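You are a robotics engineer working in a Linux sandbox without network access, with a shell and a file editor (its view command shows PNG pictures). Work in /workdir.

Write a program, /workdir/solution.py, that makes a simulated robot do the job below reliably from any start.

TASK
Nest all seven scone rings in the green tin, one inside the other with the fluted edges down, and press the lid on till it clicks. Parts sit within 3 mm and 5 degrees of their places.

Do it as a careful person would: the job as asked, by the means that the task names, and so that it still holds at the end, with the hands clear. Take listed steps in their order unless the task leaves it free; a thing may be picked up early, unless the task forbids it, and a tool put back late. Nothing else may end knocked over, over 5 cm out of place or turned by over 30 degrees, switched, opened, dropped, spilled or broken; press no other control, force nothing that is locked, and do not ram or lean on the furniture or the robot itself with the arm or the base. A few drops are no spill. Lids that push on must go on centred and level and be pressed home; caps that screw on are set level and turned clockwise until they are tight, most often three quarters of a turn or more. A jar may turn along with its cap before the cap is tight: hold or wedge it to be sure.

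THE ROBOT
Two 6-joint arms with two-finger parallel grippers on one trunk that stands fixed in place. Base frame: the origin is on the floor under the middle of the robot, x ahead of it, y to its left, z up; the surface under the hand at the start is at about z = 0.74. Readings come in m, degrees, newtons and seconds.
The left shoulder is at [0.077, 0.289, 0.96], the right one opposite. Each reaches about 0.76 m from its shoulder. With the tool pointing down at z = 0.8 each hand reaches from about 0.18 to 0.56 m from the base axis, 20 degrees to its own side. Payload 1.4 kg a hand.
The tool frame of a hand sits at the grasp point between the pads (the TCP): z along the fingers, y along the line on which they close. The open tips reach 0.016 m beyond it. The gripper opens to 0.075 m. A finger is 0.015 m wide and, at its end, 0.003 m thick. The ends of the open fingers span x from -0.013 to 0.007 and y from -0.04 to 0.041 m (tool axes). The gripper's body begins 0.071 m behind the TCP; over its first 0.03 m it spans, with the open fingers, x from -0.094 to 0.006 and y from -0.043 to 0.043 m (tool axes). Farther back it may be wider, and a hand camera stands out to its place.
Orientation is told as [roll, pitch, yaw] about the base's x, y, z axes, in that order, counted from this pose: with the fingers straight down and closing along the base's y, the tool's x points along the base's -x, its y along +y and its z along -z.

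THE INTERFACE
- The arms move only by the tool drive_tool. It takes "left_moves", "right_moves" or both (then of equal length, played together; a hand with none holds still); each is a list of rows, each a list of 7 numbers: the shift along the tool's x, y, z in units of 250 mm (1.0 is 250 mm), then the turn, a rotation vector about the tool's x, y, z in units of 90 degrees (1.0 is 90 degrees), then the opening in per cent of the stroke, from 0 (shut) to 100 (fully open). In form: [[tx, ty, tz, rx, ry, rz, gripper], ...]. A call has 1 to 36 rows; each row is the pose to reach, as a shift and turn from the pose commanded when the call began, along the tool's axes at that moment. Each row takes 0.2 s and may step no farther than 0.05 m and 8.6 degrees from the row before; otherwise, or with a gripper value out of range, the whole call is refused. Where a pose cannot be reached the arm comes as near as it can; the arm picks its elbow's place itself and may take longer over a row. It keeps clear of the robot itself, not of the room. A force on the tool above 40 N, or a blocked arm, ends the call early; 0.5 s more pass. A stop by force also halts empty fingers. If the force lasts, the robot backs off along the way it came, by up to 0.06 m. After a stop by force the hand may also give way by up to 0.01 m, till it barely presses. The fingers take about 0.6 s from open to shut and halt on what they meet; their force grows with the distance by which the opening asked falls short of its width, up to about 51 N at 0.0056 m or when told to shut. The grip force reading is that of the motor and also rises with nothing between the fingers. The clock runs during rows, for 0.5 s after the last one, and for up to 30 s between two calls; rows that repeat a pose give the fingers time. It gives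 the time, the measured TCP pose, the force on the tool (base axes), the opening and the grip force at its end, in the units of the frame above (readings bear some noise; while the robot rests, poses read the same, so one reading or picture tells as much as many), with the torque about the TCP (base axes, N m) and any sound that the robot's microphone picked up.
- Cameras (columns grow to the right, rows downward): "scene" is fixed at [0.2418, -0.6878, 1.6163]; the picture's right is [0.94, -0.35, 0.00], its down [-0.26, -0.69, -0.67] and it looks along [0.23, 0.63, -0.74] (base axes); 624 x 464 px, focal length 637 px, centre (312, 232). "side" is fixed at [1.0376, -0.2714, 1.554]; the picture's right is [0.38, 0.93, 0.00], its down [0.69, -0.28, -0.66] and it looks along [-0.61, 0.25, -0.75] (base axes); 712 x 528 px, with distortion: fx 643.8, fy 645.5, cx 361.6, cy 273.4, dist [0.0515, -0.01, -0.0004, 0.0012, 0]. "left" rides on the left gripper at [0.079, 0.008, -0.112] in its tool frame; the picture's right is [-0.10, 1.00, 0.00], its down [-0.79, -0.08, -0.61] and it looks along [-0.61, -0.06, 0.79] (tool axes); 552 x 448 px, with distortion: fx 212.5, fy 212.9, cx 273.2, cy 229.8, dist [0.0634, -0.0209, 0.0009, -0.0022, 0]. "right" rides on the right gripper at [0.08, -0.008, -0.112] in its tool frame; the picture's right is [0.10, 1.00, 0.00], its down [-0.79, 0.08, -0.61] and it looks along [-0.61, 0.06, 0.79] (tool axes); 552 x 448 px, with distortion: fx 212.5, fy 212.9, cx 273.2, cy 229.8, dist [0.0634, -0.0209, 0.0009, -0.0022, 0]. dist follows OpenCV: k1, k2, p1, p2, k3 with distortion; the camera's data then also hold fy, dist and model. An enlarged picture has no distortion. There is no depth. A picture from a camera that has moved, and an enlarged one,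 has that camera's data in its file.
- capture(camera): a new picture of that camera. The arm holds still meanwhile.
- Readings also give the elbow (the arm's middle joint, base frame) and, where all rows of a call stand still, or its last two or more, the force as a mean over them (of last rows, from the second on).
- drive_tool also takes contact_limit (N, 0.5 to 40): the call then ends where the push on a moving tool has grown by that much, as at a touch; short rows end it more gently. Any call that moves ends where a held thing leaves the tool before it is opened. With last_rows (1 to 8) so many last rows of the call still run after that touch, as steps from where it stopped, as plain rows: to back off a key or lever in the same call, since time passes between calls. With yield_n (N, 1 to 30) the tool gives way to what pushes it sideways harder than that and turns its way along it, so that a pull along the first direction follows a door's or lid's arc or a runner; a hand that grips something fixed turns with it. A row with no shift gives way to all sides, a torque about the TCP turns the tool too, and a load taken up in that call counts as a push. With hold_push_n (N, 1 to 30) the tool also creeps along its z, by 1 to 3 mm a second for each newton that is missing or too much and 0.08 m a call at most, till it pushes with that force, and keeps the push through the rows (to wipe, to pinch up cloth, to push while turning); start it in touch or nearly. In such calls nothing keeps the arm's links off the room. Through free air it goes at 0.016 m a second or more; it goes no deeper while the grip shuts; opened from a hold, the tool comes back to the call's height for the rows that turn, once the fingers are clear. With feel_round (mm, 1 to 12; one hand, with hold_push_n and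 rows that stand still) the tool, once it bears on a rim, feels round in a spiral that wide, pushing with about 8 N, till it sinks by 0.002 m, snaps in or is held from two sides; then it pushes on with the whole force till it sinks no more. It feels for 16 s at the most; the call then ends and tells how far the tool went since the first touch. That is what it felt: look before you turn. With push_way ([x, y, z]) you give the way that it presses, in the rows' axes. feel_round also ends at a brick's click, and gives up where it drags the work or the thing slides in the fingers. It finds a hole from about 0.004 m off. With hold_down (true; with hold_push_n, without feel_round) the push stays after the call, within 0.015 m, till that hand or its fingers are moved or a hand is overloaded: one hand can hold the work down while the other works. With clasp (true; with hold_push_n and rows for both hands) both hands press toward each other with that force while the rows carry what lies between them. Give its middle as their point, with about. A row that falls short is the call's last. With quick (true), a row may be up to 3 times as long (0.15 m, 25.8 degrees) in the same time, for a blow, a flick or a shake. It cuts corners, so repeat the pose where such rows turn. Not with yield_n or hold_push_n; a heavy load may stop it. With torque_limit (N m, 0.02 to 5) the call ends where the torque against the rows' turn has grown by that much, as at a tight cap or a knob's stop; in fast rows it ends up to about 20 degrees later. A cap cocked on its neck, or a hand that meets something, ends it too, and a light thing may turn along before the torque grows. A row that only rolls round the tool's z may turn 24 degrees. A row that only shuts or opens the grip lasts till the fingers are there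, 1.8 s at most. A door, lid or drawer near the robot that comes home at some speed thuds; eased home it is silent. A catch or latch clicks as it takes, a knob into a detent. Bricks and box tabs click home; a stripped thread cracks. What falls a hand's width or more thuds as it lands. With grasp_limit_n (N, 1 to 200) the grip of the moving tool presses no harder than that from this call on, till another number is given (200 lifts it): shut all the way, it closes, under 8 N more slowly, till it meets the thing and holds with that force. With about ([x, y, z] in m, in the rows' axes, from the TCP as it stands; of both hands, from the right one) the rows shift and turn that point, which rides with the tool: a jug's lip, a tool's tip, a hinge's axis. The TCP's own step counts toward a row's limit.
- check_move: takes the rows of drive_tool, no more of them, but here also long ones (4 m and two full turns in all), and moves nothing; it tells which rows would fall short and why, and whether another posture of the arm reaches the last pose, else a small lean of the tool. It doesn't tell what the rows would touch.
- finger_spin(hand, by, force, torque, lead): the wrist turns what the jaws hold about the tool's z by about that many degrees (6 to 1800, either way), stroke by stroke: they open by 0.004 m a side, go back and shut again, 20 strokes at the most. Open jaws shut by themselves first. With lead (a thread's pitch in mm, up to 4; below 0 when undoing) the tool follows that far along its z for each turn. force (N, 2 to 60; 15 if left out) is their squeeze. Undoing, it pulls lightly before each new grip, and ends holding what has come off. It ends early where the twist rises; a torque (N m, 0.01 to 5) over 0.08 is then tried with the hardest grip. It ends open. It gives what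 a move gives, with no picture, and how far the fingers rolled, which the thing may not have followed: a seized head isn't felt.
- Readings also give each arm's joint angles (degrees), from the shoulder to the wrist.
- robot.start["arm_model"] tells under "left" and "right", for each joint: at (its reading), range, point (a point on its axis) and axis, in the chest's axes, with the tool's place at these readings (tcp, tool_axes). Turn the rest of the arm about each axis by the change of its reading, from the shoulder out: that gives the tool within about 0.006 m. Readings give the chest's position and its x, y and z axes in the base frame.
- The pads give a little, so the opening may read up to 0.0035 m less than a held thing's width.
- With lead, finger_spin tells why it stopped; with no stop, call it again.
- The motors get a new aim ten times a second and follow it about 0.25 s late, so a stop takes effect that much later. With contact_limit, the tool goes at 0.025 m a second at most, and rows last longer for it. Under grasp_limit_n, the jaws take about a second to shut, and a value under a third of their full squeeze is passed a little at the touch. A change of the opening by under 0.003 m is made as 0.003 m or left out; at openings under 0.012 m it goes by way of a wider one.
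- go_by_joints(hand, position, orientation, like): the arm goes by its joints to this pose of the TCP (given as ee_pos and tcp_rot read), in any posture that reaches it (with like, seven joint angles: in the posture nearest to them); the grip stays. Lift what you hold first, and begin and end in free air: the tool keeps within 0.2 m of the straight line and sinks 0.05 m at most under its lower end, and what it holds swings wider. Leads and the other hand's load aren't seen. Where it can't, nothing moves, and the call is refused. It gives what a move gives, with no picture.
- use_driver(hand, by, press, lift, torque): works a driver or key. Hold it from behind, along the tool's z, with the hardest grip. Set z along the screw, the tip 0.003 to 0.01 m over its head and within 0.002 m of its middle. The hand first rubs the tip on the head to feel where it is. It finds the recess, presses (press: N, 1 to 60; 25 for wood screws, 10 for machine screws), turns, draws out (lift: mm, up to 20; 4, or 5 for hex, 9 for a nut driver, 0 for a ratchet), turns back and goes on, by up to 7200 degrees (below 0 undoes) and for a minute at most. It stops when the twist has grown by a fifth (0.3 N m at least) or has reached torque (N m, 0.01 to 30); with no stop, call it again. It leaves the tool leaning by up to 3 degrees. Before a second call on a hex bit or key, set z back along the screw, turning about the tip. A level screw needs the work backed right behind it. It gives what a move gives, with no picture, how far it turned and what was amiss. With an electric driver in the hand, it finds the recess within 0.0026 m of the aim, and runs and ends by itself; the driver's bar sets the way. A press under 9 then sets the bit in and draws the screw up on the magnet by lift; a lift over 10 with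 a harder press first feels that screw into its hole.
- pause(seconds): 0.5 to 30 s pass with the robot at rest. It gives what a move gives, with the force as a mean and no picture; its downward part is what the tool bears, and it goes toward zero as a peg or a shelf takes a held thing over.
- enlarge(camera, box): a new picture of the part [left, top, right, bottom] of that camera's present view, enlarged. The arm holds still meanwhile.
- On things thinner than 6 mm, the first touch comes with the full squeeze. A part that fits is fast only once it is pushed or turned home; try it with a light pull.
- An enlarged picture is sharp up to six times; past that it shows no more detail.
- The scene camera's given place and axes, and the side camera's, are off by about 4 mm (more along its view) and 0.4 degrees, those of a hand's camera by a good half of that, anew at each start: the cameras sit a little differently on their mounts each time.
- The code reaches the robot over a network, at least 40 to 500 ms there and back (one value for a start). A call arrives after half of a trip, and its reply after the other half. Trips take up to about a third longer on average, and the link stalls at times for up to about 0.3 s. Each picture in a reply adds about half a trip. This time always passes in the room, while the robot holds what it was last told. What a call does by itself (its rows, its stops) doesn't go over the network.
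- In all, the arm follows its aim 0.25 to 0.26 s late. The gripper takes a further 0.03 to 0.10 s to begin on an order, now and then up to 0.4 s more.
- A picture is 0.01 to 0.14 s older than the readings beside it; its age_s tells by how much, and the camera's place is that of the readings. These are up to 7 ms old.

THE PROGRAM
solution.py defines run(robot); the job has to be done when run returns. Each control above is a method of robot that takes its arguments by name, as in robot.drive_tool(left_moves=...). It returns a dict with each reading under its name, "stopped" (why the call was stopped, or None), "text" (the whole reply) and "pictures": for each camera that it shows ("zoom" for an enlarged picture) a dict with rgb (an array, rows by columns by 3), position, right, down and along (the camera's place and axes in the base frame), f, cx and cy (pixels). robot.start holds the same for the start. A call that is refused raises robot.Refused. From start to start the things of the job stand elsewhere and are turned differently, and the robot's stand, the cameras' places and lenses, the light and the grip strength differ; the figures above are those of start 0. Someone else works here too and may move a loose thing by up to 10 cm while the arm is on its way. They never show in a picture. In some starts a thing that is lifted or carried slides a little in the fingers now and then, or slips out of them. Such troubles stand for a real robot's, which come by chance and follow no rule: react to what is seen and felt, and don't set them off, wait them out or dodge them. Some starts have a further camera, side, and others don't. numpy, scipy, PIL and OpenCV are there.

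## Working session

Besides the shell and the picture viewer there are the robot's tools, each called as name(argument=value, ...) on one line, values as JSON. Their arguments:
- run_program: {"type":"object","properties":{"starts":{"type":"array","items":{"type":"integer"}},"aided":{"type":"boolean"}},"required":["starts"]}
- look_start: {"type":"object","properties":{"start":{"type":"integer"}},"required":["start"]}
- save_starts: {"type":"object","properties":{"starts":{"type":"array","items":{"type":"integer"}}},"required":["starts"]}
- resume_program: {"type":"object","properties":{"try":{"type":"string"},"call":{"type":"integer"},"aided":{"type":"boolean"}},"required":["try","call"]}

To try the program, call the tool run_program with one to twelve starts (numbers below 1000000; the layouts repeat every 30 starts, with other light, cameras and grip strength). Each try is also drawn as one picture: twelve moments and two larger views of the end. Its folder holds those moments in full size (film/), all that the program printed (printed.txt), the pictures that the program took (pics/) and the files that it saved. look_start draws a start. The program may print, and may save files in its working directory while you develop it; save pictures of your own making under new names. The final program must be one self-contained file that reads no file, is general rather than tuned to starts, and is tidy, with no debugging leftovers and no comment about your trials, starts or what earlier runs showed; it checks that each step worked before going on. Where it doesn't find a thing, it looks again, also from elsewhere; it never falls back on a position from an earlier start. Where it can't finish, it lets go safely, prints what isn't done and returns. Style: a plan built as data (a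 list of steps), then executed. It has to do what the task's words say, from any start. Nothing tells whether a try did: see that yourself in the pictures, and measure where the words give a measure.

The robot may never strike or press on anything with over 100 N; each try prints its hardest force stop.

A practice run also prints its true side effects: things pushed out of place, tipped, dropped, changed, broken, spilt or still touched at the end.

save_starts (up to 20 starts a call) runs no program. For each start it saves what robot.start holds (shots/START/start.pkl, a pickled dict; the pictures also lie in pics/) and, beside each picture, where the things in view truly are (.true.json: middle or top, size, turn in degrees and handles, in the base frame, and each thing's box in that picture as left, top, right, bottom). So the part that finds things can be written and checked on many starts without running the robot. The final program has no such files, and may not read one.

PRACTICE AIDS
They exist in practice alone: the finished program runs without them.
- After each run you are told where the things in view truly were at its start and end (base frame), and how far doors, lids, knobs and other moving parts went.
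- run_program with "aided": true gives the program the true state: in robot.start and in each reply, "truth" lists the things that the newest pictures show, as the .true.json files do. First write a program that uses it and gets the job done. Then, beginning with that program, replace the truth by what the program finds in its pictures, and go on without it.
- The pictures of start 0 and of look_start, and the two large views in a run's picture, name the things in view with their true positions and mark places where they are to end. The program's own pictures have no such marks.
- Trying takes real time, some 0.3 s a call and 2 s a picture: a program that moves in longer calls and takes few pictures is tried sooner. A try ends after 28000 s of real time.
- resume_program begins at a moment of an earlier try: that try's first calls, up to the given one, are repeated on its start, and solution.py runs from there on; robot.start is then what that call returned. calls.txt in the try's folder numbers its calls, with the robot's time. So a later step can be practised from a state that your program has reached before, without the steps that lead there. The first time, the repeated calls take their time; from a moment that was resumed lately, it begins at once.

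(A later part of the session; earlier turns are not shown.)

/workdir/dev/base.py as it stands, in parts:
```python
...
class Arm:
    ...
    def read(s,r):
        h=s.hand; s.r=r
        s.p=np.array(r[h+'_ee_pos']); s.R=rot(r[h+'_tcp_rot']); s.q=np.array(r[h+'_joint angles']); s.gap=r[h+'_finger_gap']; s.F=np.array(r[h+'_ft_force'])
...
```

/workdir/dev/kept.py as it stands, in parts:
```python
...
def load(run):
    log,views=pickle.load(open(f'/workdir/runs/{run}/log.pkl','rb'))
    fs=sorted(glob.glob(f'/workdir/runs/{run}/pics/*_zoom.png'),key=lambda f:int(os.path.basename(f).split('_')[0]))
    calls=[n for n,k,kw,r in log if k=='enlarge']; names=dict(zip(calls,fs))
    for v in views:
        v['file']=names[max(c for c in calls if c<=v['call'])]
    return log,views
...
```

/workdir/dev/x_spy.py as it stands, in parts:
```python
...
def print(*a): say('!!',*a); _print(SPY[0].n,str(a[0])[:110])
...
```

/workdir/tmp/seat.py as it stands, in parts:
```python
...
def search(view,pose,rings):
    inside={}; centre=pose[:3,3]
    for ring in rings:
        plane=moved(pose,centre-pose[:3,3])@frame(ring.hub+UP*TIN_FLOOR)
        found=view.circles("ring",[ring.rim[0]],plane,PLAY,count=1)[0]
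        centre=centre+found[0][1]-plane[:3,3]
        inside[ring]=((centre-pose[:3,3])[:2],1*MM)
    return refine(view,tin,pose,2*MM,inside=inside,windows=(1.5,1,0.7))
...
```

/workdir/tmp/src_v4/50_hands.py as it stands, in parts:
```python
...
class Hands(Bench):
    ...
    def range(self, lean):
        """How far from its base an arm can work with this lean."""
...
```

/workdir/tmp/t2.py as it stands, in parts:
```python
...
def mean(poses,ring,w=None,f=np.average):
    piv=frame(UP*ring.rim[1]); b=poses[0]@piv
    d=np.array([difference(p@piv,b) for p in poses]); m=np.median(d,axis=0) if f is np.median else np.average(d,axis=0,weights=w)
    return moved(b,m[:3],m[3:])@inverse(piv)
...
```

```bash
cd /workdir; cat > dev/snap3.py <<'EOF'
import pickle,glob,sys,re,numpy as np
np.set_printoptions(precision=1,suppress=True,linewidth=220,sign=' ')
A=[]; K=range(30,100,10)
def things(truth):
    return {(int(round(max(t['size'][:2])*100))*10 if 'scone' in t['name'] else t['name']):np.array(t['centre']) for t in truth}
for run in sorted(sum([glob.glob(f'runs/{a}*') for a in sys.argv[1].split(',')],[])):
    try: log,views=pickle.load(open(run+'/log.pkl','rb')); st=pickle.load(open(run+'/steers.pkl','rb'))
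    except Exception: continue
    snap=[n for n,k,kw,r in log if 'snap' in str(r.get('heard'))]
    if not snap: continue
    n=snap[-1]; b=[v for v in views if v['call']<n and v.get('held')=='lid'][-1]; Z=b['Z']
    after=[things(r['truth']) for m,k,kw,r in log if m>n and k=='enlarge']
    if not after or not all(k in after[-1] and k in b['truth'] for k in K): continue
    a=after[-1]; tin=(a['green ring tin']-b['truth']['tin']['centre'])@Z*1000; rings=np.mean([a[k]-b['truth'][k]['centre'] for k in K],0)@Z*1000
    rel=np.array([a[k]-a['green ring tin'] for k in K])*1000; S=[s for s in st if b['call']<s['call']<=n]
    if np.hypot(rel[:,0],rel[:,1]).max()>6: continue
    line=[l for l in open(run+'/trace.txt') if re.search(r'(seated|nudged) 30 True',l)][-1]
    off=np.array([[float(x) for x in m.split()] for m in re.findall(r'\d0:\[([^\]]*)\]',line)])
    s=S[-1]; A.append(dict(run=run,shift=(tin-rings)[:2],tin=tin[:2],want=s['want'][:2],miss=s['miss'][:2],push=s['push'],err=b['err'][:2],miss0=S[0]['miss'][:2],off=off,rel=rel[:,:2],r=s['r'],Z=Z,misses=[x['miss'] for x in S]))
pickle.dump(A,open('tmp/snap3.pkl','wb'))
g=lambda k:np.array([a[k] for a in A]); np.set_printoptions(precision=2)
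print(len(A),'shift sd',g('shift').std(0),'want mean',g('want').mean(0),'sd',g('want').std(0),'jump sd',(g('miss')+g('want')).std(0))
for ax in (0,1):
    for names in (['want'],['miss'],['want','miss'],['want','miss','err']):
        X=np.c_[np.array([g(k)[:,ax] for k in names]).T,np.ones(len(A))]; c=np.linalg.lstsq(X,g('shift')[:,ax],rcond=None)[0]; print(ax,names,c,'%.2f'%(g('shift')[:,ax]-X@c).std())
for p in sorted(set(g('push'))): print(p,(g('push')==p).sum(),np.sqrt((g('shift')[g('push')==p]**2).mean(0)))
print('max off',np.sort([np.hypot(*a['off'].T).max() for a in A]).round(1))
print('shift',np.sort(np.hypot(*g('shift').T)).round(1))
EOF
python3 dev/snap3.py 03,04
```

```text
72 shift sd [ 0.56  0.5 ] want mean [ 2.48  0.28] sd [ 0.8   0.71] jump sd [ 0.87  0.79]
0 ['want'] [-0.19  0.55] 0.54
0 ['miss'] [ 0.08  0.46] 0.54
0 ['want', 'miss'] [-0.24 -0.03  0.55] 0.54
0 ['want', 'miss', 'err'] [-0.26 -0.03 -0.64  0.43] 0.43
1 ['want'] [ 0.    0.01] 0.50
1 ['miss'] [ 0.03  0.01] 0.50
1 ['want', 'miss'] [ 0.03  0.04  0.  ] 0.50
1 ['want', 'miss', 'err'] [ 0.07  0.06 -0.27 -0.01] 0.49
15 3 [ 0.65  0.63]
20 46 [ 0.55  0.46]
25 23 [ 0.58  0.56]
max off [ 0.7  0.8  0.8  0.8  0.9  0.9  0.9  0.9  0.9  1.   1.   1.   1.   1.   1.   1.   1.   1.   1.   1.   1.   1.   1.1  1.1  1.1  1.1  1.1  1.1  1.1  1.1  1.1  1.2  1.2  1.2  1.2  1.2  1.2  1.2  1.2  1.2  1.2  1.2  1.2
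  1.2  1.2  1.2  1.2  1.3  1.3  1.3  1.3  1.3  1.3  1.4  1.4  1.4  1.4  1.4  1.4  1.4  1.5  1.5  1.6  1.6  1.7  1.7  1.7  1.7  1.7  1.9  2.   2.5]
shift [ 0.   0.   0.   0.   0.   0.   0.   0.   0.   0.1  0.1  0.1  0.1  0.1  0.1  0.3  0.3  0.3  0.3  0.3  0.3  0.3  0.3  0.3  0.3  0.4  0.4  0.4  0.4  0.5  0.6  0.6  0.6  0.6  0.6  0.6  0.6  0.6  0.6  0.6  0.7  0.7  0.7
  0.7  0.7  0.7  0.7  0.8  0.8  0.8  0.8  0.8  0.8  0.9  0.9  0.9  0.9  0.9  1.   1.   1.   1.   1.1  1.2  1.2  1.3  1.3  1.4  1.5  1.5  1.6  1.9]
```

```bash
cd /workdir; python3 - <<'EOF'
import pickle,re,numpy as np
A=pickle.load(open('tmp/snap3.pkl','rb'))
for a in A:
    d=np.hypot(*a['off'].T)
    for i in np.where(d>1.42)[0]:
        k=90-10*i; hist=[]
        for l in open(a['run']+'/trace.txt'):
            m=re.search(r'(seated|nudged) (\d0) True.*\b%d:\[([^\]]*)\]/\[([^\]]*)\]'%k,l)
            if m:
                v=np.hypot(*map(float,m[3].split())); tag=m[1][0]+m[2]
                if hist and hist[-1][0]==tag: hist[-1]=(tag,v)
                else: hist.append((tag,v))
                tr=m[4]
        print(a['run'][5:8],a['run'][-3:],k,' '.join('%s:%.1f'%h for h in hist),'| last',a['off'][i],'true',tr)
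EOF
```

```text
031 158 90 s90:1.1 s80:1.3 s70:1.3 s60:1.3 n60:1.4 s50:2.1 s40:2.4 s30:2.5 n30:2.5 | last [-1.1 -2.3] true -1. -3.
031 158 80 s80:0.9 s70:0.9 s60:1.0 n60:1.0 s50:2.0 s40:2.3 s30:2.4 n30:2.5 | last [ 0.  -2.5] true  1. -3.
031 158 60 s60:1.4 n60:0.7 s50:1.3 s40:1.6 s30:1.7 n30:1.8 | last [ 0.3 -1.8] true  1. -2.
033 118 40 s40:0.7 s30:0.7 n30:1.7 | last [1.7 0.3] true 2. 1.
033 128 60 s60:0.9 s50:0.5 s40:0.5 s30:0.5 n30:1.7 | last [-1.6 -0.6] true -1.  0.
033 154 40 s40:0.6 s30:0.6 n30:1.6 | last [-0.4 -1.5] true  0. -1.
033 158 80 s80:0.6 s70:0.7 n70:1.8 s60:1.9 s50:1.9 s40:1.9 n40:1.8 s30:2.1 n30:1.9 | last [ 1.9 -0.4] true 1. 0.
033 158 50 s50:0.6 s40:0.6 n40:0.7 s30:0.6 n30:1.8 | last [-1.6 -0.8] true -2. -1.
033 158 30 s30:0.6 n30:1.5 | last [-0.2  1.5] true -1.  2.
034 164 70 s70:0.9 s60:1.4 s50:1.4 s40:1.4 s30:1.4 n30:1.4 | last [-1.2 -0.8] true -1. -1.
034 169 40 s40:1.1 s30:2.0 n30:2.0 | last [-1.8 -0.9] true -1. -1.
034 170 90 s90:1.0 s80:1.7 s70:1.5 n70:1.7 s60:1.6 n60:1.7 s50:1.7 s40:1.6 s30:1.7 n30:1.7 | last [-0.7 -1.6] true -1. -1.
034 170 30 s30:2.8 n30:1.5 | last [ 1.5 -0. ] true 1. 0.
036 175 40 s40:0.6 s30:1.5 n30:1.5 | last [-1.3 -0.7] true -1. -1.
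036 176 50 s50:1.3 s40:1.5 s30:1.4 n30:1.4 | last [-1.1 -0.9] true -1. -2.
039 188 60 s60:1.1 s50:1.0 s40:1.0 s30:1.1 n30:1.7 | last [-1.7  0.1] true -1.  0.
040 191 50 s50:1.2 s40:1.8 n40:1.3 s30:1.3 n30:1.6 | last [-1.1 -1.2] true -1. -1.
044 194 90 s90:1.2 s80:1.5 n80:1.3 s70:1.4 s60:1.4 n60:1.4 s50:1.4 n50:1.4 s40:1.4 s30:1.4 n30:1.5 | last [0.8 1.3] true 1. 2.
044 197 40 s40:1.6 n40:0.3 s30:1.3 n30:1.4 | last [-1.1 -0.9] true -1. -1.
046 145 40 s40:1.3 n40:0.9 s30:1.6 n30:1.7 | last [-0.8 -1.5] true  0. -1.
```

```bash
cd /workdir; ./mk.sh; rm -rf tmp/src_v8; cp -r src tmp/src_v8; cp solution.py tmp/final_candidate_2.py; wc -l solution.py; awk 'length>120{print FILENAME": "FNR}' solution.py; grep -n "truth\|open(\|pickle\|SPY\|start [0-9]\|trial\|debug\|TODO" solution.py; python3 -m pyflakes solution.py 2>&1 | head; python3 - <<'EOF'
import ast,re,collections
s=open('/workdir/solution.py').read(); t=ast.parse(s)
names=[n.name for n in ast.walk(t) if isinstance(n,(ast.FunctionDef,ast.ClassDef))]+[x.id for n in t.body if isinstance(n,ast.Assign) for tg in n.targets for x in ast.walk(tg) if isinstance(x,ast.Name)]
print('used once only:',[n for n in names if len(re.findall(r'\b'+n+r'\b',s))<2])
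EOF
sed -n 40,109p src/10_geo.py; cat src/20_vision.py
```

```text
1557 solution.py
python3.13: No module named pyflakes
used once only: []

def turn_vector(rotation):
    return cv2.Rodrigues(np.ascontiguousarray(rotation))[0].ravel()


def frame(position, rotation=np.eye(3)):
    pose = np.eye(4)
    pose[:3, :3], pose[:3, 3] = rotation, position
    return pose


def moved(pose, shift, vector=(0, 0, 0)):
    """The pose shifted, and turned about its own origin, both along the base axes."""
    return frame(pose[:3, 3] + shift, turn(vector) @ pose[:3, :3])


def difference(goal, pose):
    """The shift and the turn that take the pose to the goal."""
    return np.r_[goal[:3, 3] - pose[:3, 3], turn_vector(goal[:3, :3] @ pose[:3, :3].T)]


def apply(pose, points):
    return points @ pose[:3, :3].T + pose[:3, 3]


def inverse(pose):
    return frame(-pose[:3, :3].T @ pose[:3, 3], pose[:3, :3].T)


def tool_axes(yaw, pitch=0.0, roll=0.0):
    return turn([0, 0, yaw]) @ turn([0, pitch, 0]) @ turn([roll, 0, 0]) @ np.diag([-1.0, 1.0, -1.0])


def bearing(vector):
    return np.arctan2(vector[1], vector[0])


def toward(angle):
    return np.array([np.cos(angle), np.sin(angle)])


def length(vector):
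    return np.linalg.norm(vector, axis=-1)


def unit(vector):
    return vector / (length(vector)[..., None] + 1e-12)


def arc(radius, z, start, end, count=96):
    """Points on a level arc, as dense as `count` points round a whole circle."""
    angles = np.linspace(start, end, max(round((end - start) * count / (2 * np.pi)), 4), endpoint=False)
    return np.c_[radius * toward(angles).T, np.full(len(angles), z)]


def circle(radius, z=0.0, count=96):
    return arc(radius, z, 0, 2 * np.pi, count)


def finger_section(height):
    """A finger's thickness and the x of its far edge at this height over its tip."""
    return np.interp(height, FINGER_HEIGHTS, FINGER_THICKNESS), np.interp(height, FINGER_HEIGHTS, FINGER_BACK)


def finger_corners(gap, side, heights):
    return np.array([[x, side * (gap / 2 + y), TIP_Z - height] for height in heights
                     for thickness, back in [finger_section(height)]
                     for x in (FINGER_FRONT, back) for y in (0, thickness)])


# --------------------------------------------------------------------------------------------------------- vision

RIM = 1 * MM
PROFILE_STEP = 0.25 * MM


def soft(value, half):
    return value / (np.abs(value) + half)


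def edge_response(kind, slope):
    """How much an outline of this kind shows. slope(d) gives brightness and greenness steps d further out."""
    if kind == "ring":
        inner, outer = (soft(side * (slope(-side * RIM) + slope(-side * RIM / 2))[..., 0], 0.3) for side in (1, -1))
        return (np.maximum(inner, -0.3 * inner) + np.maximum(outer, -0.3 * outer)) / 2
    here = slope(0)
    bright, green = soft(here[..., 0], 0.25), soft(here[..., 1], 0.1)
    if kind == "tin":
        return 0.7 * np.maximum(green, 0) + 0.3 * np.abs(bright)
    if kind == "lid":
        return 0.5 * np.maximum(-green, 0) + 0.5 * np.maximum(bright, -0.4 * bright)
    return 0.6 * np.maximum(bright, -0.4 * bright) + 0.4 * np.maximum(green, 0)


def camera_pose(picture):
    u, _, vt = np.linalg.svd(np.c_[picture["right"], picture["down"], picture["along"]])
    return frame(picture["position"], u @ vt)


class View:
    """A picture with its camera's pose; a hand's picture also has the tool's pose at that moment."""

    def __init__(self, picture, pose=None, tool=None):
        self.picture, self.tool = picture, tool
        self.pose = camera_pose(picture) if pose is None else pose
        logs = np.log(picture["rgb"].astype(np.float32) + 20)
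        self.layers = np.dstack([logs.mean(2), logs[..., 1] - logs[..., 0], logs[..., 1] - logs[..., 2]])
        self.clear = np.zeros(logs.shape[:2], np.uint8)
        self.clear[3:-3, 3:-3] = 1

    def depth(self, points):
        return np.maximum((points - self.pose[:3, 3]) @ self.pose[:3, 2], 2 * MM)

    def project(self, points):
        picture = self.picture
        x, y = np.moveaxis((points - self.pose[:3, 3]) @ self.pose[:3, :2], -1, 0) / self.depth(points)
        if "dist" in picture:
            k1, k2, p1, p2, _ = picture["dist"]
            r = np.minimum(x * x + y * y, 3.0)
            k = 1 + k1 * r + k2 * r * r
            x, y = x * k + 2 * p1 * x * y + p2 * (r + 2 * x * x), y * k + p1 * (r + 2 * y * y) + 2 * p2 * x * y
        return np.stack([picture["cx"] + picture["f"] * x,
                         picture["cy"] + picture.get("fy", picture["f"]) * y], -1) - 0.5

    def sample(self, pixels):
        return cv2.remap(self.layers, pixels.astype(np.float32), None, cv2.INTER_LINEAR,
                         borderMode=cv2.BORDER_REPLICATE)

    def shows(self, pixels):
        return cv2.remap(self.clear, np.atleast_2d(pixels)[None].astype(np.float32) if pixels.ndim == 2
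                         else pixels.astype(np.float32), None, cv2.INTER_NEAREST).reshape(pixels.shape[:-1]) > 0

    def cover(self, corners, margin=1.2 * MM):
        """Marks what the convex body with these corners hides."""
        hull = cv2.convexHull(np.clip(self.project(corners), -3e4, 3e4).round().astype(np.int32))
        width = 1 + 2 * round(margin * self.picture["f"] / self.depth(corners).max())
        cv2.fillConvexPoly(self.clear, hull, 0)
        cv2.polylines(self.clear, [hull], True, 0, width)

    def cover_gripper(self, tool, gap):
        for side, heights in itertools.product((1, -1), (FINGER_HEIGHTS[:2], FINGER_HEIGHTS[1:])):
            self.cover(apply(tool, finger_corners(gap, side, heights)))
        reach = 36 * MM + gap / 2
        self.cover(apply(tool, np.array(list(itertools.product((-0.094, 0.008), (-reach, reach), (-0.056, -0.15))))))

    def across(self, kind, points, reach):
        """The response along the normals of an outline, whose points run anticlockwise as the camera sees them."""
        pixels = self.project(points)
        along = unit(np.gradient(pixels, axis=0))
        outward = np.c_[-along[:, 1], along[:, 0]]
        scale = self.picture["f"] / self.depth(points)
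        steps = round((reach + 3 * MM) / PROFILE_STEP)
        offsets = np.arange(-steps, steps + 1) * PROFILE_STEP
        rays = pixels[:, None] + outward[:, None] * np.outer(scale, offsets)[..., None]
        profiles = sum(self.sample(rays + k * along[:, None]) for k in (-1.5, 0, 1.5)) / 3
        blur = max(1.2, 0.6 / np.median(scale) / PROFILE_STEP)
        slopes = ndimage.gaussian_filter1d(profiles, blur, axis=1, order=1, mode="nearest") * blur * 2.5
        response = edge_response(kind, lambda d: np.roll(slopes, -round(d / PROFILE_STEP), axis=1))
        return pixels, outward / scale[:, None], offsets, response

    def responses(self, kind, points):
        """The responses right on an outline, at those of its points that are in view."""
        pixels, _, offsets, response = self.across(kind, points, 0)
        return response[:, np.abs(offsets) < 0.4 * MM].max(1)[self.shows(pixels)]

    def fit(self, kinds, outlines, spreads, windows):
        """The x that lays outlines(x) on the picture's edges, given how far each of its numbers may be from zero."""
        x, prior = np.zeros(len(spreads)), np.diag(1 / np.square(spreads))
        for window in np.array(windows) * MM:
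            varied = [outlines(x + 1e-5 * axis) for axis in np.eye(len(x))]
            rows, misses, weights = [], [], []
            for index, (kind, points) in enumerate(zip(kinds, outlines(x))):
                pixels, normals, offsets, response = self.across(kind, points, window)
                best = (response * np.exp(-0.5 * (offsets / window) ** 2) * (np.abs(offsets) < 1.3 * window)).argmax(1)
                before, peak, after = (response[np.arange(len(best)), np.clip(best + k, 0, len(offsets) - 1)]
                                       for k in (-1, 0, 1))
                fraction = np.clip(0.5 * (before - after) / np.minimum(before - 2 * peak + after, -1e-6), -1, 1)
                others = self.project(np.array([other[index] for other in varied]))
                rows.append(np.sum((others - pixels) * normals, -1).T / 1e-5)
                misses.append(offsets[best] + fraction * PROFILE_STEP)
                weights.append(self.shows(pixels) * np.clip((peak - 0.08) / 0.4, 0, 1))
            rows, misses, weights = np.vstack(rows), np.concatenate(misses), np.concatenate(weights)
            step = np.zeros(len(x))
            for scale in (1.0, 0.6, 0.4, 0.3, 0.3):
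                trust = weights / (1 + ((misses - rows @ step) / (scale * window)) ** 2) ** 2 / (0.5 * MM) ** 2
                step = np.linalg.solve(rows.T @ (rows * trust[:, None]) + prior, rows.T @ (trust * misses) - prior @ x)
            x += step
        return x

    def fit_bead(self, outline, spreads):
        """Like fit, from close by and finer: centres outline(x) between the two edges of a ring's rolled rim."""
        x, prior = np.zeros(len(spreads)), np.diag(1 / np.square(spreads))
        offsets = np.arange(-30, 31) * RIM / 10
        for first in range(3):
            points = outline(x)
            pixels = self.project(points)
            along = unit(np.gradient(pixels, axis=0))
            outward = np.c_[-along[:, 1], along[:, 0]]

            def shift(others):
                return np.sum((self.project(others) - pixels) * outward, -1) / 1e-5

            sideways = unit(np.cross(points - self.pose[:3, 3], np.gradient(points, axis=0)))
            scale = np.abs(shift(points + 1e-5 * sideways))
            rows = np.array([shift(outline(x + 1e-5 * axis)) / scale for axis in np.eye(len(x))]).T
            rays = pixels[:, None] + outward[:, None] * np.outer(scale, offsets)[..., None]
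            profiles = sum(self.sample(rays + k * along[:, None]) for k in range(-2, 3)) / 5
            blur = 1.2 / np.median(scale) / (RIM / 10)
            slopes = ndimage.gaussian_filter1d(profiles, blur, axis=1, order=1, mode="nearest") * blur * 2.5
            edges = soft(length(slopes * [1, 1.4, 1.4]), 0.02)
            seen, step = self.shows(pixels), np.zeros(len(x))
            likelihood = np.exp(4 * sum(ndimage.shift(edges, (0, side * 9.5), order=1, mode="nearest")
                                        for side in (1, -1)))
            for width in np.repeat((0.5, 0.4, 0.3, 0.2, 0.15)[first:], 4) * MM:
                weights = likelihood * np.exp(-0.5 * ((offsets - (rows @ step)[:, None]) / width) ** 2) + 1e-30
                misses, trust = weights @ offsets / weights.sum(1), seen / (0.25 * MM) ** 2
                step = np.linalg.solve(rows.T @ (rows * trust[:, None]) + prior, rows.T @ (trust * misses) - prior @ x)
            x += step
        return x

    def flatten(self, plane, half, cell):
        """The picture as seen square on to a plane, around that plane's origin, and where it is in view."""
        axis = np.arange(-round(half / cell), round(half / cell) + 1) * cell
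        points = apply(plane, np.dstack([*np.meshgrid(axis, axis), np.zeros((len(axis),) * 2)]))
        pixels = self.project(points)
        return self.sample(pixels), self.shows(pixels) & (self.depth(points) > 0.05), axis

    def circles(self, kind, radii, plane, half, cell=0.5 * MM, count=3):
        """For each radius the likeliest circles of this kind in a plane: lists of (score, centre)."""
        pad = int((max(radii) + 2 * RIM) / cell) + 2
        layers, seen, axis = self.flatten(plane, half + pad * cell, cell)
        blur = max(0.8, 0.6 * self.depth(plane[:3, 3]) / self.picture["f"] / cell)
        dx, dy = (ndimage.gaussian_filter(layers[..., :2], (blur, blur, 0), order=order) * blur * 2.5
                  for order in ((0, 1, 0), (1, 0, 0)))

        def shifted(image, offset):
            matrix = np.float32([[1, 0, offset[0] / cell], [0, 1, offset[1] / cell]])
            return cv2.warpAffine(image, matrix, image.shape[1::-1], flags=cv2.INTER_LINEAR | cv2.WARP_INVERSE_MAP)

        size = len(axis) - 2 * pad
        sums, counts = np.zeros((2, len(radii), size, size), np.float32)
        for angle in np.arange(48) * np.pi / 24:
            c, s = toward(angle).astype(np.float32)
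            slope = dx * c + dy * s
            response = edge_response(kind, lambda d: shifted(slope, d * toward(angle)) if d else slope)
            response = (response - 0.6 * np.abs(soft(dy[..., 0] * c - dx[..., 0] * s, 0.25))) * seen
            for index, radius in enumerate(radii):
                i, j = np.round(pad + radius * toward(angle) / cell).astype(int)
                sums[index] += response[j:j + size, i:i + size]
                counts[index] += seen[j:j + size, i:i + size]
        found = []
        for scores in sums / np.sqrt(48 * np.maximum(counts, 24)):
            rows, columns = np.nonzero(scores == cv2.dilate(scores, np.ones((9, 9), np.uint8)))
            best = np.argsort(-scores[rows, columns])[:count]
            found.append([(float(scores[r, c]), apply(plane, np.array([axis[c + pad], axis[r + pad], 0])))
                          for r, c in zip(rows[best], columns[best])])
        return found


def distinct(candidates, apart=0.01):
    """Of (score, point) pairs, the best ones that lie apart, the very best first."""
    kept = []
    for score, point in sorted(candidates, key=lambda candidate: -candidate[0]):
        if all(length(point - other) > apart for _, other in kept):
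            kept.append((score, point))
    return kept


def finger_outlines(gap):
    """The edges of the open fingers that stand out against the table, in tool axes."""
    outlines = []
    for side in (1, -1):
        def point(height, back, outer):
            thickness, far = finger_section(height)
            y = gap / 2 + (thickness if outer else 0.025 * height)
            return np.array([far if back else FINGER_FRONT, side * y, TIP_Z - height])

        tip = np.linspace(point(0, False, True), point(0, False, False), 9)[3:7]
        edges = [np.linspace(point(56 * MM, False, True), point(30 * MM, False, True), 12),
                 np.linspace(point(24 * MM, False, True), point(2 * MM, False, True), 14), tip,
                 np.linspace(point(0, False, False), point(0, True, False), 8)[1:-1],
                 np.linspace(point(3 * MM, True, False), point(26 * MM, True, False), 12)]
        outlines += [edge[::side] for edge in edges]
    return outlines


def enlarged(robot, camera, whole, points):
    """An enlarged picture that holds these points, which the view `whole` of that camera locates."""
    size = np.array(whole.clear.shape[::-1])
    pixels = np.clip(whole.project(points), 0, size)
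    half = size * np.clip(np.max(np.ptp(pixels, axis=0) / size), 1 / 5, 1) / 2
    middle = np.clip((pixels.min(0) + pixels.max(0)) / 2, half, size - half)
    box = np.r_[middle - half, middle + half].round().astype(int).tolist()
    return robot.enlarge(camera=camera, box=box)["pictures"]["zoom"]


def mosaic(robot, camera, split):
    """A sharp picture of all that a camera sees, pieced together from enlarged ones."""
    whole = robot.start["pictures"][camera]
    size = np.array(whole["rgb"].shape[1::-1])
    picture = {key: split * whole[key] for key in ("f", "cx", "cy")}
    picture["rgb"] = np.zeros((*split * size[::-1], 3), np.uint8)
    for corner in np.array(list(itertools.product(range(split), repeat=2))):
        box = np.clip([corner * size // split - 4, (corner + 1) * size // split + 4], 0, size)
        tile = robot.enlarge(camera=camera, box=box.ravel().tolist())["pictures"]["zoom"]
        scale = picture["f"] / tile["f"]
        shift = [picture[key] - scale * tile[key] + (scale - 1) / 2 for key in ("cx", "cy")]
        cv2.warpAffine(tile["rgb"], np.c_[np.eye(2) * scale, shift], (split * size).tolist(), picture["rgb"],
                       borderMode=cv2.BORDER_TRANSPARENT)
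    return {**tile, **picture}
```

run_program(starts=[211,212,213,214,215,216,217,218,219,220,221,222])

```text
start 211: the program ran to its end; ended at 689 s after 602 calls; force stops 0; side effects: none; picture: runs/047_start211/film.png
truly, at the start (base frame, m): green ring tin middle [0.539, -0.062, 0.76], turned 87.0 degrees; fluted scone ring middle [0.65, 0.04, 0.756], turned 180.0 degrees; fluted scone ring middle [0.438, -0.012, 0.756], turned -142.0 degrees; fluted scone ring middle [0.434, -0.134, 0.756], turned -96.0 degrees; fluted scone ring middle [0.376, 0.145, 0.756], turned -150.0 degrees; fluted scone ring middle [0.331, -0.256, 0.756], turned 57.0 degrees; fluted scone ring middle [0.52, 0.1, 0.756], turned -75.0 degrees; fluted scone ring middle [0.549, -0.254, 0.756], turned -122.0 degrees; green tin lid middle [0.584, 0.239, 0.757], turned -170.0 degrees; spare oven door middle [0.497, -0.623, 0.78], turned -90.0 degrees; black pivot nut middle [0.421, -0.732, 0.797], turned -90.0 degrees; brass keeper nut middle [0.389, -0.782, 0.8], turned -90.0 degrees; latch keeper middle [0.421, -0.782, 0.784], turned -90.0 degrees; brass keeper nut middle [0.453, -0.782, 0.8], turned -90.0 degrees; new latch middle [0.421, -0.787, 0.799], turned -90.0 degrees
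truly, at the end (base frame, m): green ring tin middle [0.342, -0.051, 0.76], turned 103.0 degrees; fluted scone ring middle [0.342, -0.052, 0.76], turned 171.0 degrees; fluted scone ring middle [0.342, -0.052, 0.76], turned -138.0 degrees; fluted scone ring middle [0.342, -0.052, 0.76], turned -56.0 degrees; fluted scone ring middle [0.342, -0.051, 0.76], turned -175.0 degrees; fluted scone ring middle [0.341, -0.052, 0.76], turned 93.0 degrees; fluted scone ring middle [0.342, -0.052, 0.76], turned -107.0 degrees; fluted scone ring middle [0.341, -0.051, 0.76], turned -89.0 degrees; green tin lid middle [0.342, -0.051, 0.788], turned 146.0 degrees; spare oven door middle [0.497, -0.623, 0.78], turned -90.0 degrees; black pivot nut middle [0.421, -0.732, 0.797], turned -90.0 degrees; brass keeper nut middle [0.389, -0.782, 0.8], turned -90.0 degrees
Could not nest the 50 mm ring: the 50 mm ring is no longer where it was.
Could not nest the 30 mm ring: the left hand does not settle where it should.
Could not press the lid on: the left arm stopped short (stopped in row 9 (left hand): the held thing left the tool; the commanded pose is now the measured one).
All seven rings are nested in the tin and the lid has clicked on.

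start 212: the program ran to its end; ended at 875 s after 614 calls; force stops 0; side effects: none; picture: runs/047_start212/film.png
truly, at the start (base frame, m): green ring tin middle [0.436, 0.119, 0.76], turned 123.0 degrees; fluted scone ring middle [0.575, -0.231, 0.756], turned -167.0 degrees; fluted scone ring middle [0.24, -0.094, 0.756], turned -165.0 degrees; fluted scone ring middle [0.602, -0.042, 0.756], turned -41.0 degrees; fluted scone ring middle [0.445, 0.271, 0.756], turned 151.0 degrees; fluted scone ring middle [0.364, -0.031, 0.756], turned -175.0 degrees; fluted scone ring middle [0.605, 0.11, 0.756], turned 145.0 degrees; fluted scone ring middle [0.466, -0.202, 0.756], turned -63.0 degrees; green tin lid middle [0.597, 0.265, 0.757], turned 31.0 degrees
truly, at the end (base frame, m): green ring tin middle [0.435, 0.119, 0.76], turned 122.0 degrees; fluted scone ring middle [0.436, 0.119, 0.76], turned -119.0 degrees; fluted scone ring middle [0.435, 0.119, 0.76], turned -126.0 degrees; fluted scone ring middle [0.435, 0.119, 0.76], turned -17.0 degrees; fluted scone ring middle [0.436, 0.119, 0.76], turned 130.0 degrees; fluted scone ring middle [0.434, 0.119, 0.76], turned -155.0 degrees; fluted scone ring middle [0.435, 0.119, 0.76], turned 130.0 degrees; fluted scone ring middle [0.435, 0.118, 0.76], turned -31.0 degrees; green tin lid middle [0.435, 0.119, 0.788], turned 9.0 degrees; black pivot nut middle [0.421, -0.682, 0.797], turned -90.0 degrees; spare oven door middle [0.497, -0.573, 0.78], turned -90.0 degrees; brass keeper nut middle [0.389, -0.732, 0.8], turned -90.0 degrees; latch keeper middle [0.421, -0.732, 0.784], turned -90.0 degrees; brass keeper nut middle [0.453, -0.732, 0.8], turned -90.0 degrees; new latch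 middle [0.421, -0.738, 0.799], turned -90.0 degrees
All seven rings are nested in the tin and the lid has clicked on.

start 213: the program ran to its end; ended at 685 s after 536 calls; force stops 0; side effects: none; picture: runs/047_start213/film.png
truly, at the start (base frame, m): green ring tin middle [0.463, -0.109, 0.76], turned -158.0 degrees; fluted scone ring middle [0.344, -0.244, 0.756], turned 14.0 degrees; fluted scone ring middle [0.383, 0.044, 0.756], turned -3.0 degrees; fluted scone ring middle [0.244, -0.193, 0.756], turned -87.0 degrees; fluted scone ring middle [0.3, 0.042, 0.756], turned 40.0 degrees; fluted scone ring middle [0.596, -0.168, 0.756], turned 139.0 degrees; fluted scone ring middle [0.575, 0.15, 0.756], turned -73.0 degrees; fluted scone ring middle [0.527, -0.302, 0.756], turned -89.0 degrees; green tin lid middle [0.577, 0.311, 0.757], turned -161.0 degrees; black pivot nut middle [0.421, -0.682, 0.797], turned -90.0 degrees; spare oven door middle [0.497, -0.573, 0.78], turned -90.0 degrees; brass keeper nut middle [0.389, -0.732, 0.8], turned -90.0 degrees; latch keeper middle [0.421, -0.732, 0.784], turned -90.0 degrees; brass keeper nut middle [0.453, -0.732, 0.8], turned -90.0 degrees; new latch middle [0.421, -0.738, 0.799], turned -90.0 degrees
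truly, at the end (base frame, m): green ring tin middle [0.46, -0.11, 0.76], turned -158.0 degrees; fluted scone ring middle [0.461, -0.11, 0.76], turned 30.0 degrees; fluted scone ring middle [0.461, -0.11, 0.76], turned -25.0 degrees; fluted scone ring middle [0.46, -0.11, 0.76], turned -112.0 degrees; fluted scone ring middle [0.46, -0.109, 0.76], turned 9.0 degrees; fluted scone ring middle [0.46, -0.11, 0.76], turned 152.0 degrees; fluted scone ring middle [0.46, -0.11, 0.76], turned -152.0 degrees; fluted scone ring middle [0.46, -0.111, 0.76], turned -63.0 degrees; green tin lid middle [0.46, -0.11, 0.788], turned 143.0 degrees; spare oven door middle [0.497, -0.573, 0.78], turned -90.0 degrees; brass keeper nut middle [0.389, -0.732, 0.8], turned -90.0 degrees; latch keeper middle [0.421, -0.732, 0.784], turned -90.0 degrees; new latch middle [0.421, -0.738, 0.799], turned -90.0 degrees
Could not nest the 80 mm ring: the 80 mm ring is no longer where it was.
All seven rings are nested in the tin and the lid has clicked on.

start 214: the program ran to its end; ended at 1017 s after 619 calls; force stops 0; side effects: none; picture: runs/047_start214/film.png
truly, at the start (base frame, m): green ring tin middle [0.73, 0.188, 0.76], turned -153.0 degrees; fluted scone ring middle [0.318, 0.161, 0.756], turned 145.0 degrees; fluted scone ring middle [0.505, 0.45, 0.756], turned 55.0 degrees; fluted scone ring middle [0.564, 0.232, 0.756], turned 49.0 degrees; fluted scone ring middle [0.231, 0.33, 0.756], turned 50.0 degrees; fluted scone ring middle [0.381, 0.278, 0.756], turned 132.0 degrees; fluted scone ring middle [0.387, 0.463, 0.756], turned -151.0 degrees; fluted scone ring middle [0.553, 0.056, 0.756], turned -114.0 degrees; green tin lid middle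 [0.294, 0.558, 0.757], turned -148.0 degrees
truly, at the end (base frame, m): green ring tin middle [0.51, 0.328, 0.76], turned -107.0 degrees; fluted scone ring middle [0.51, 0.328, 0.76], turned 178.0 degrees; fluted scone ring middle [0.51, 0.329, 0.76], turned 39.0 degrees; fluted scone ring middle [0.51, 0.328, 0.76], turned 60.0 degrees; fluted scone ring middle [0.511, 0.329, 0.76], turned 81.0 degrees; fluted scone ring middle [0.51, 0.327, 0.76], turned 139.0 degrees; fluted scone ring middle [0.511, 0.328, 0.76], turned -176.0 degrees; fluted scone ring middle [0.509, 0.327, 0.76], turned -82.0 degrees; green tin lid middle [0.51, 0.328, 0.788], turned 164.0 degrees
Could not stand the tin within easy reach: the tin is no longer where it was.
Could not nest the 60 mm ring: the left arm stopped short (out of reach).
Could not press the lid on: the left arm stopped short (stopped in row 8 (left hand): the held thing left the tool; the commanded pose is now the measured one).
Could not press the lid on: the left arm stopped short (stopped in row 10 (left hand): the held thing left the tool; the commanded pose is now the measured one).
All seven rings are nested in the tin and the lid has clicked on.

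start 215: the program ran to its end; ended at 690 s after 564 calls; force stops 0; side effects: none; picture: runs/047_start215/film.png
truly, at the start (base frame, m): green ring tin middle [0.46, -0.045, 0.76], turned -4.0 degrees; fluted scone ring middle [0.334, -0.206, 0.756], turned -8.0 degrees; fluted scone ring middle [0.467, 0.059, 0.756], turned -141.0 degrees; fluted scone ring middle [0.52, -0.345, 0.756], turned -19.0 degrees; fluted scone ring middle [0.295, -0.086, 0.756], turned -49.0 degrees; fluted scone ring middle [0.603, -0.011, 0.756], turned 36.0 degrees; fluted scone ring middle [0.407, 0.245, 0.756], turned 158.0 degrees; fluted scone ring middle [0.512, -0.241, 0.756], turned 14.0 degrees; green tin lid middle [0.593, 0.292, 0.757], turned -175.0 degrees; spare oven door middle [0.497, -0.623, 0.78], turned -90.0 degrees; black pivot nut middle [0.421, -0.732, 0.797], turned -90.0 degrees; brass keeper nut middle [0.389, -0.782, 0.8], turned -90.0 degrees; latch keeper middle [0.421, -0.782, 0.784], turned -90.0 degrees; brass keeper nut middle [0.453, -0.782, 0.8], turned -90.0 degrees; new latch middle [0.421, -0.788, 0.799], turned -90.0 degrees
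truly, at the end (base frame, m): green ring tin middle [0.357, 0.02, 0.76], turned 11.0 degrees; fluted scone ring middle [0.357, 0.02, 0.76], turned 23.0 degrees; fluted scone ring middle [0.357, 0.019, 0.76], turned -154.0 degrees; fluted scone ring middle [0.356, 0.019, 0.76], turned 34.0 degrees; fluted scone ring middle [0.356, 0.02, 0.76], turned -33.0 degrees; fluted scone ring middle [0.356, 0.019, 0.76], turned 58.0 degrees; fluted scone ring middle [0.358, 0.02, 0.76], turned 123.0 degrees; fluted scone ring middle [0.357, 0.019, 0.76], turned 57.0 degrees; green tin lid middle [0.357, 0.02, 0.788], turned 141.0 degrees; spare oven door middle [0.497, -0.623, 0.78], turned -90.0 degrees; black pivot nut middle [0.421, -0.732, 0.797], turned -90.0 degrees; brass keeper nut middle [0.389, -0.782, 0.8], turned -90.0 degrees
All seven rings are nested in the tin and the lid has clicked on.

start 216: the program ran to its end; ended at 574 s after 511 calls; force stops 0; side effects: none; picture: runs/047_start216/film.png
truly, at the start (base frame, m): green ring tin middle [0.298, 0.147, 0.76], turned -92.0 degrees; fluted scone ring middle [0.422, 0.209, 0.756], turned -135.0 degrees; fluted scone ring middle [0.298, 0.467, 0.756], turned 118.0 degrees; fluted scone ring middle [0.482, 0.096, 0.756], turned 40.0 degrees; fluted scone ring middle [0.537, 0.247, 0.756], turned -148.0 degrees; fluted scone ring middle [0.433, 0.337, 0.756], turned 133.0 degrees; fluted scone ring middle [0.468, 0.457, 0.756], turned -35.0 degrees; fluted scone ring middle [0.685, 0.2, 0.756], turned -47.0 degrees; green tin lid middle [0.295, 0.627, 0.757], turned 130.0 degrees; leaflet middle [0.675, 0.5, 0.873], turned -46.0 degrees
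truly, at the end (base frame, m): green ring tin middle [0.297, 0.147, 0.76], turned -92.0 degrees; fluted scone ring middle [0.297, 0.147, 0.76], turned -156.0 degrees; fluted scone ring middle [0.298, 0.147, 0.76], turned 43.0 degrees; fluted scone ring middle [0.297, 0.147, 0.76], turned 33.0 degrees; fluted scone ring middle [0.298, 0.147, 0.76], turned -177.0 degrees; fluted scone ring middle [0.297, 0.148, 0.76], turned 91.0 degrees; fluted scone ring middle [0.297, 0.148, 0.76], turned -65.0 degrees; fluted scone ring middle [0.297, 0.147, 0.76], turned -71.0 degrees; green tin lid middle [0.297, 0.147, 0.788], turned 40.0 degrees
Could not nest the 80 mm ring: the 80 mm ring is no longer where it was.
All seven rings are nested in the tin and the lid has clicked on.

start 217: the program ran to its end; ended at 685 s after 547 calls; force stops 0; side effects: none; picture: runs/047_start217/film.png
truly, at the start (base frame, m): green ring tin middle [0.527, -0.07, 0.76], turned -89.0 degrees; fluted scone ring middle [0.475, 0.132, 0.756], turned -145.0 degrees; fluted scone ring middle [0.485, 0.233, 0.756], turned -128.0 degrees; fluted scone ring middle [0.546, -0.192, 0.756], turned 162.0 degrees; fluted scone ring middle [0.266, 0.005, 0.756], turned 171.0 degrees; fluted scone ring middle [0.386, 0.02, 0.756], turned -49.0 degrees; fluted scone ring middle [0.638, -0.061, 0.756], turned -93.0 degrees; fluted scone ring middle [0.321, -0.211, 0.756], turned 128.0 degrees; green tin lid middle [0.351, 0.244, 0.757], turned 92.0 degrees; spare oven door middle [0.497, -0.623, 0.78], turned -90.0 degrees; black pivot nut middle [0.421, -0.732, 0.797], turned -90.0 degrees; brass keeper nut middle [0.389, -0.782, 0.8], turned -90.0 degrees; latch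 keeper middle [0.421, -0.782, 0.784], turned -90.0 degrees; brass keeper nut middle [0.453, -0.782, 0.8], turned -90.0 degrees; new latch middle [0.421, -0.788, 0.799], turned -90.0 degrees
truly, at the end (base frame, m): green ring tin middle [0.454, -0.103, 0.76], turned -88.0 degrees; fluted scone ring middle [0.454, -0.103, 0.76], turned -176.0 degrees; fluted scone ring middle [0.453, -0.104, 0.76], turned -178.0 degrees; fluted scone ring middle [0.453, -0.103, 0.76], turned 176.0 degrees; fluted scone ring middle [0.453, -0.103, 0.76], turned 142.0 degrees; fluted scone ring middle [0.454, -0.104, 0.76], turned -67.0 degrees; fluted scone ring middle [0.454, -0.103, 0.76], turned -111.0 degrees; fluted scone ring middle [0.453, -0.103, 0.76], turned 136.0 degrees; green tin lid middle [0.454, -0.103, 0.788], turned 47.0 degrees; spare oven door middle [0.497, -0.623, 0.78], turned -90.0 degrees; black pivot nut middle [0.421, -0.732, 0.797], turned -90.0 degrees; brass keeper nut middle [0.389, -0.782, 0.8], turned -90.0 degrees
All seven rings are nested in the tin and the lid has clicked on.

start 218: the program ran to its end; ended at 666 s after 584 calls; force stops 0; side effects: none; picture: runs/047_start218/film.png
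truly, at the start (base frame, m): green ring tin middle [0.592, 0.326, 0.76], turned -145.0 degrees; fluted scone ring middle [0.387, 0.265, 0.756], turned -157.0 degrees; fluted scone ring middle [0.469, 0.463, 0.756], turned 75.0 degrees; fluted scone ring middle [0.538, 0.12, 0.756], turned 99.0 degrees; fluted scone ring middle [0.274, 0.268, 0.756], turned -150.0 degrees; fluted scone ring middle [0.621, 0.196, 0.756], turned 50.0 degrees; fluted scone ring middle [0.396, 0.582, 0.756], turned 155.0 degrees; fluted scone ring middle [0.752, 0.112, 0.756], turned 45.0 degrees; green tin lid middle [0.292, 0.468, 0.757], turned 161.0 degrees
truly, at the end (base frame, m): green ring tin middle [0.5, 0.315, 0.76], turned -148.0 degrees; fluted scone ring middle [0.501, 0.315, 0.76], turned -144.0 degrees; fluted scone ring middle [0.501, 0.315, 0.76], turned 55.0 degrees; fluted scone ring middle [0.5, 0.315, 0.76], turned 121.0 degrees; fluted scone ring middle [0.501, 0.315, 0.76], turned -142.0 degrees; fluted scone ring middle [0.501, 0.314, 0.76], turned 58.0 degrees; fluted scone ring middle [0.499, 0.314, 0.76], turned 116.0 degrees; fluted scone ring middle [0.499, 0.314, 0.76], turned 59.0 degrees; green tin lid middle [0.5, 0.315, 0.788], turned 129.0 degrees
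All seven rings are nested in the tin and the lid has clicked on.

start 219: the program ran to its end; ended at 639 s after 565 calls; force stops 0; side effects: none; picture: runs/047_start219/film.png
truly, at the start (base frame, m): green ring tin middle [0.503, 0.075, 0.76], turned 0.0 degrees; fluted scone ring middle [0.5, -0.014, 0.756], turned 80.0 degrees; fluted scone ring middle [0.351, -0.119, 0.756], turned -34.0 degrees; fluted scone ring middle [0.368, -0.224, 0.756], turned 32.0 degrees; fluted scone ring middle [0.579, -0.029, 0.756], turned -167.0 degrees; fluted scone ring middle [0.245, -0.066, 0.756], turned -115.0 degrees; fluted scone ring middle [0.339, 0.226, 0.756], turned -97.0 degrees; fluted scone ring middle [0.599, -0.209, 0.756], turned 29.0 degrees; green tin lid middle [0.629, 0.338, 0.757], turned -70.0 degrees; black pivot nut middle [0.421, -0.632, 0.797], turned -90.0 degrees; spare oven door middle [0.497, -0.523, 0.78], turned -90.0 degrees; brass keeper nut middle [0.389, -0.682, 0.8], turned -90.0 degrees; latch keeper middle [0.421, -0.682, 0.784], turned -90.0 degrees; brass keeper nut middle [0.453, -0.682, 0.8], turned -90.0 degrees; new latch middle [0.421, -0.688, 0.799], turned -90.0 degrees
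truly, at the end (base frame, m): green ring tin middle [0.381, 0.005, 0.76], turned -17.0 degrees; fluted scone ring middle [0.381, 0.004, 0.76], turned 87.0 degrees; fluted scone ring middle [0.381, 0.003, 0.76], turned -20.0 degrees; fluted scone ring middle [0.382, 0.005, 0.76], turned 62.0 degrees; fluted scone ring middle [0.38, 0.005, 0.76], turned -151.0 degrees; fluted scone ring middle [0.38, 0.004, 0.76], turned -98.0 degrees; fluted scone ring middle [0.381, 0.005, 0.76], turned -127.0 degrees; fluted scone ring middle [0.38, 0.005, 0.76], turned 63.0 degrees; green tin lid middle [0.381, 0.005, 0.788], turned -115.0 degrees; black pivot nut middle [0.421, -0.632, 0.797], turned -90.0 degrees; spare oven door middle [0.497, -0.523, 0.78], turned -90.0 degrees; brass keeper nut middle [0.389, -0.682, 0.8], turned -90.0 degrees; latch keeper middle [0.421, -0.682, 0.784], turned -90.0 degrees; new latch middle [0.421, -0.688, 0.799], turned -90.0 degrees; brass keeper nut middle [0.453, -0.682, 0.8], turned -90.0 degrees
Could not nest the 30 mm ring: the 30 mm ring is no longer where it was.
All seven rings are nested in the tin and the lid has clicked on.

start 220: the program ran to its end; ended at 988 s after 609 calls; force stops 0; side effects: none; picture: runs/047_start220/film.png
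truly, at the start (base frame, m): green ring tin middle [0.48, -0.116, 0.76], turned -50.0 degrees; fluted scone ring middle [0.46, 0.148, 0.756], turned 120.0 degrees; fluted scone ring middle [0.309, -0.079, 0.756], turned 54.0 degrees; fluted scone ring middle [0.609, -0.194, 0.756], turned -133.0 degrees; fluted scone ring middle [0.611, -0.064, 0.756], turned -75.0 degrees; fluted scone ring middle [0.413, -0.325, 0.756], turned -119.0 degrees; fluted scone ring middle [0.487, 0.049, 0.756], turned -70.0 degrees; fluted scone ring middle [0.607, -0.334, 0.756], turned -132.0 degrees; green tin lid middle [0.571, 0.292, 0.757], turned 109.0 degrees; black pivot nut middle [0.421, -0.732, 0.797], turned -90.0 degrees; spare oven door middle [0.497, -0.623, 0.78], turned -90.0 degrees; brass keeper nut middle [0.389, -0.782, 0.8], turned -90.0 degrees; latch keeper middle [0.421, -0.782, 0.784], turned -90.0 degrees; brass keeper nut middle [0.453, -0.782, 0.8], turned -90.0 degrees; new latch middle [0.421, -0.788, 0.799], turned -90.0 degrees
truly, at the end (base frame, m): green ring tin middle [0.481, -0.116, 0.76], turned -49.0 degrees; fluted scone ring middle [0.481, -0.116, 0.76], turned 84.0 degrees; fluted scone ring middle [0.48, -0.116, 0.76], turned 36.0 degrees; fluted scone ring middle [0.48, -0.116, 0.76], turned -119.0 degrees; fluted scone ring middle [0.48, -0.116, 0.76], turned -94.0 degrees; fluted scone ring middle [0.481, -0.117, 0.76], turned -90.0 degrees; fluted scone ring middle [0.482, -0.116, 0.76], turned -88.0 degrees; fluted scone ring middle [0.481, -0.116, 0.76], turned -85.0 degrees; green tin lid middle [0.481, -0.116, 0.788], turned 57.0 degrees; spare oven door middle [0.497, -0.623, 0.78], turned -90.0 degrees; black pivot nut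 middle [0.421, -0.732, 0.797], turned -90.0 degrees; brass keeper nut middle [0.389, -0.782, 0.8], turned -90.0 degrees
Could not nest the 90 mm ring: the 90 mm ring is no longer where it was.
All seven rings are nested in the tin and the lid has clicked on.

start 221: the program ran to its end; ended at 599 s after 495 calls; force stops 0; side effects: none; picture: runs/047_start221/film.png
truly, at the start (base frame, m): green ring tin middle [0.307, -0.12, 0.76], turned 18.0 degrees; fluted scone ring middle [0.39, 0.11, 0.756], turned 25.0 degrees; fluted scone ring middle [0.561, -0.055, 0.756], turned 149.0 degrees; fluted scone ring middle [0.481, -0.1, 0.756], turned 58.0 degrees; fluted scone ring middle [0.369, 0.19, 0.756], turned 24.0 degrees; fluted scone ring middle [0.466, -0.204, 0.756], turned 169.0 degrees; fluted scone ring middle [0.496, 0.081, 0.756], turned 19.0 degrees; fluted scone ring middle [0.547, -0.343, 0.756], turned 174.0 degrees; green tin lid middle [0.552, 0.255, 0.757], turned 98.0 degrees; spare oven door middle [0.497, -0.623, 0.78], turned -90.0 degrees; black pivot nut middle [0.421, -0.732, 0.797], turned -90.0 degrees; brass keeper nut middle [0.389, -0.782, 0.8], turned -90.0 degrees; latch keeper middle [0.421, -0.782, 0.784], turned -90.0 degrees; brass keeper nut middle [0.453, -0.782, 0.8], turned -90.0 degrees; new latch middle [0.421, -0.788, 0.799], turned -90.0 degrees
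truly, at the end (base frame, m): green ring tin middle [0.366, -0.04, 0.76], turned 23.0 degrees; fluted scone ring middle [0.367, -0.041, 0.76], turned 6.0 degrees; fluted scone ring middle [0.366, -0.041, 0.76], turned 164.0 degrees; fluted scone ring middle [0.366, -0.041, 0.76], turned 73.0 degrees; fluted scone ring middle [0.366, -0.04, 0.76], turned -5.0 degrees; fluted scone ring middle [0.365, -0.041, 0.76], turned -166.0 degrees; fluted scone ring middle [0.367, -0.041, 0.76], turned -1.0 degrees; fluted scone ring middle [0.366, -0.041, 0.76], turned -138.0 degrees; green tin lid middle [0.366, -0.04, 0.788], turned 54.0 degrees; spare oven door middle [0.497, -0.623, 0.78], turned -90.0 degrees; black pivot nut middle [0.421, -0.732, 0.797], turned -90.0 degrees; brass keeper nut middle [0.389, -0.782, 0.8], turned -90.0 degrees
All seven rings are nested in the tin and the lid has clicked on.

start 222: the program ran to its end; ended at 649 s after 577 calls; force stops 0; side effects: none; picture: runs/047_start222/film.png
truly, at the start (base frame, m): green ring tin middle [0.432, 0.346, 0.76], turned 36.0 degrees; fluted scone ring middle [0.489, 0.055, 0.756], turned -13.0 degrees; fluted scone ring middle [0.203, 0.425, 0.756], turned 168.0 degrees; fluted scone ring middle [0.576, 0.045, 0.756], turned 70.0 degrees; fluted scone ring middle [0.239, 0.239, 0.756], turned -166.0 degrees; fluted scone ring middle [0.486, 0.219, 0.756], turned -28.0 degrees; fluted scone ring middle [0.342, 0.168, 0.756], turned -146.0 degrees; fluted scone ring middle [0.664, 0.153, 0.756], turned -167.0 degrees; green tin lid middle [0.316, 0.49, 0.757], turned -107.0 degrees; leaflet middle [0.63, 0.452, 0.873], turned -43.0 degrees
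truly, at the end (base frame, m): green ring tin middle [0.432, 0.346, 0.76], turned 36.0 degrees; fluted scone ring middle [0.433, 0.346, 0.76], turned 22.0 degrees; fluted scone ring middle [0.432, 0.347, 0.76], turned 136.0 degrees; fluted scone ring middle [0.432, 0.346, 0.76], turned 104.0 degrees; fluted scone ring middle [0.432, 0.347, 0.76], turned -101.0 degrees; fluted scone ring middle [0.433, 0.347, 0.76], turned -12.0 degrees; fluted scone ring middle [0.432, 0.346, 0.76], turned -117.0 degrees; fluted scone ring middle [0.432, 0.346, 0.76], turned -146.0 degrees; green tin lid middle [0.432, 0.346, 0.788], turned -136.0 degrees; leaflet middle [0.63, 0.452, 0.873], turned -43.0 degrees
All seven rings are nested in the tin and the lid has clicked on.
```

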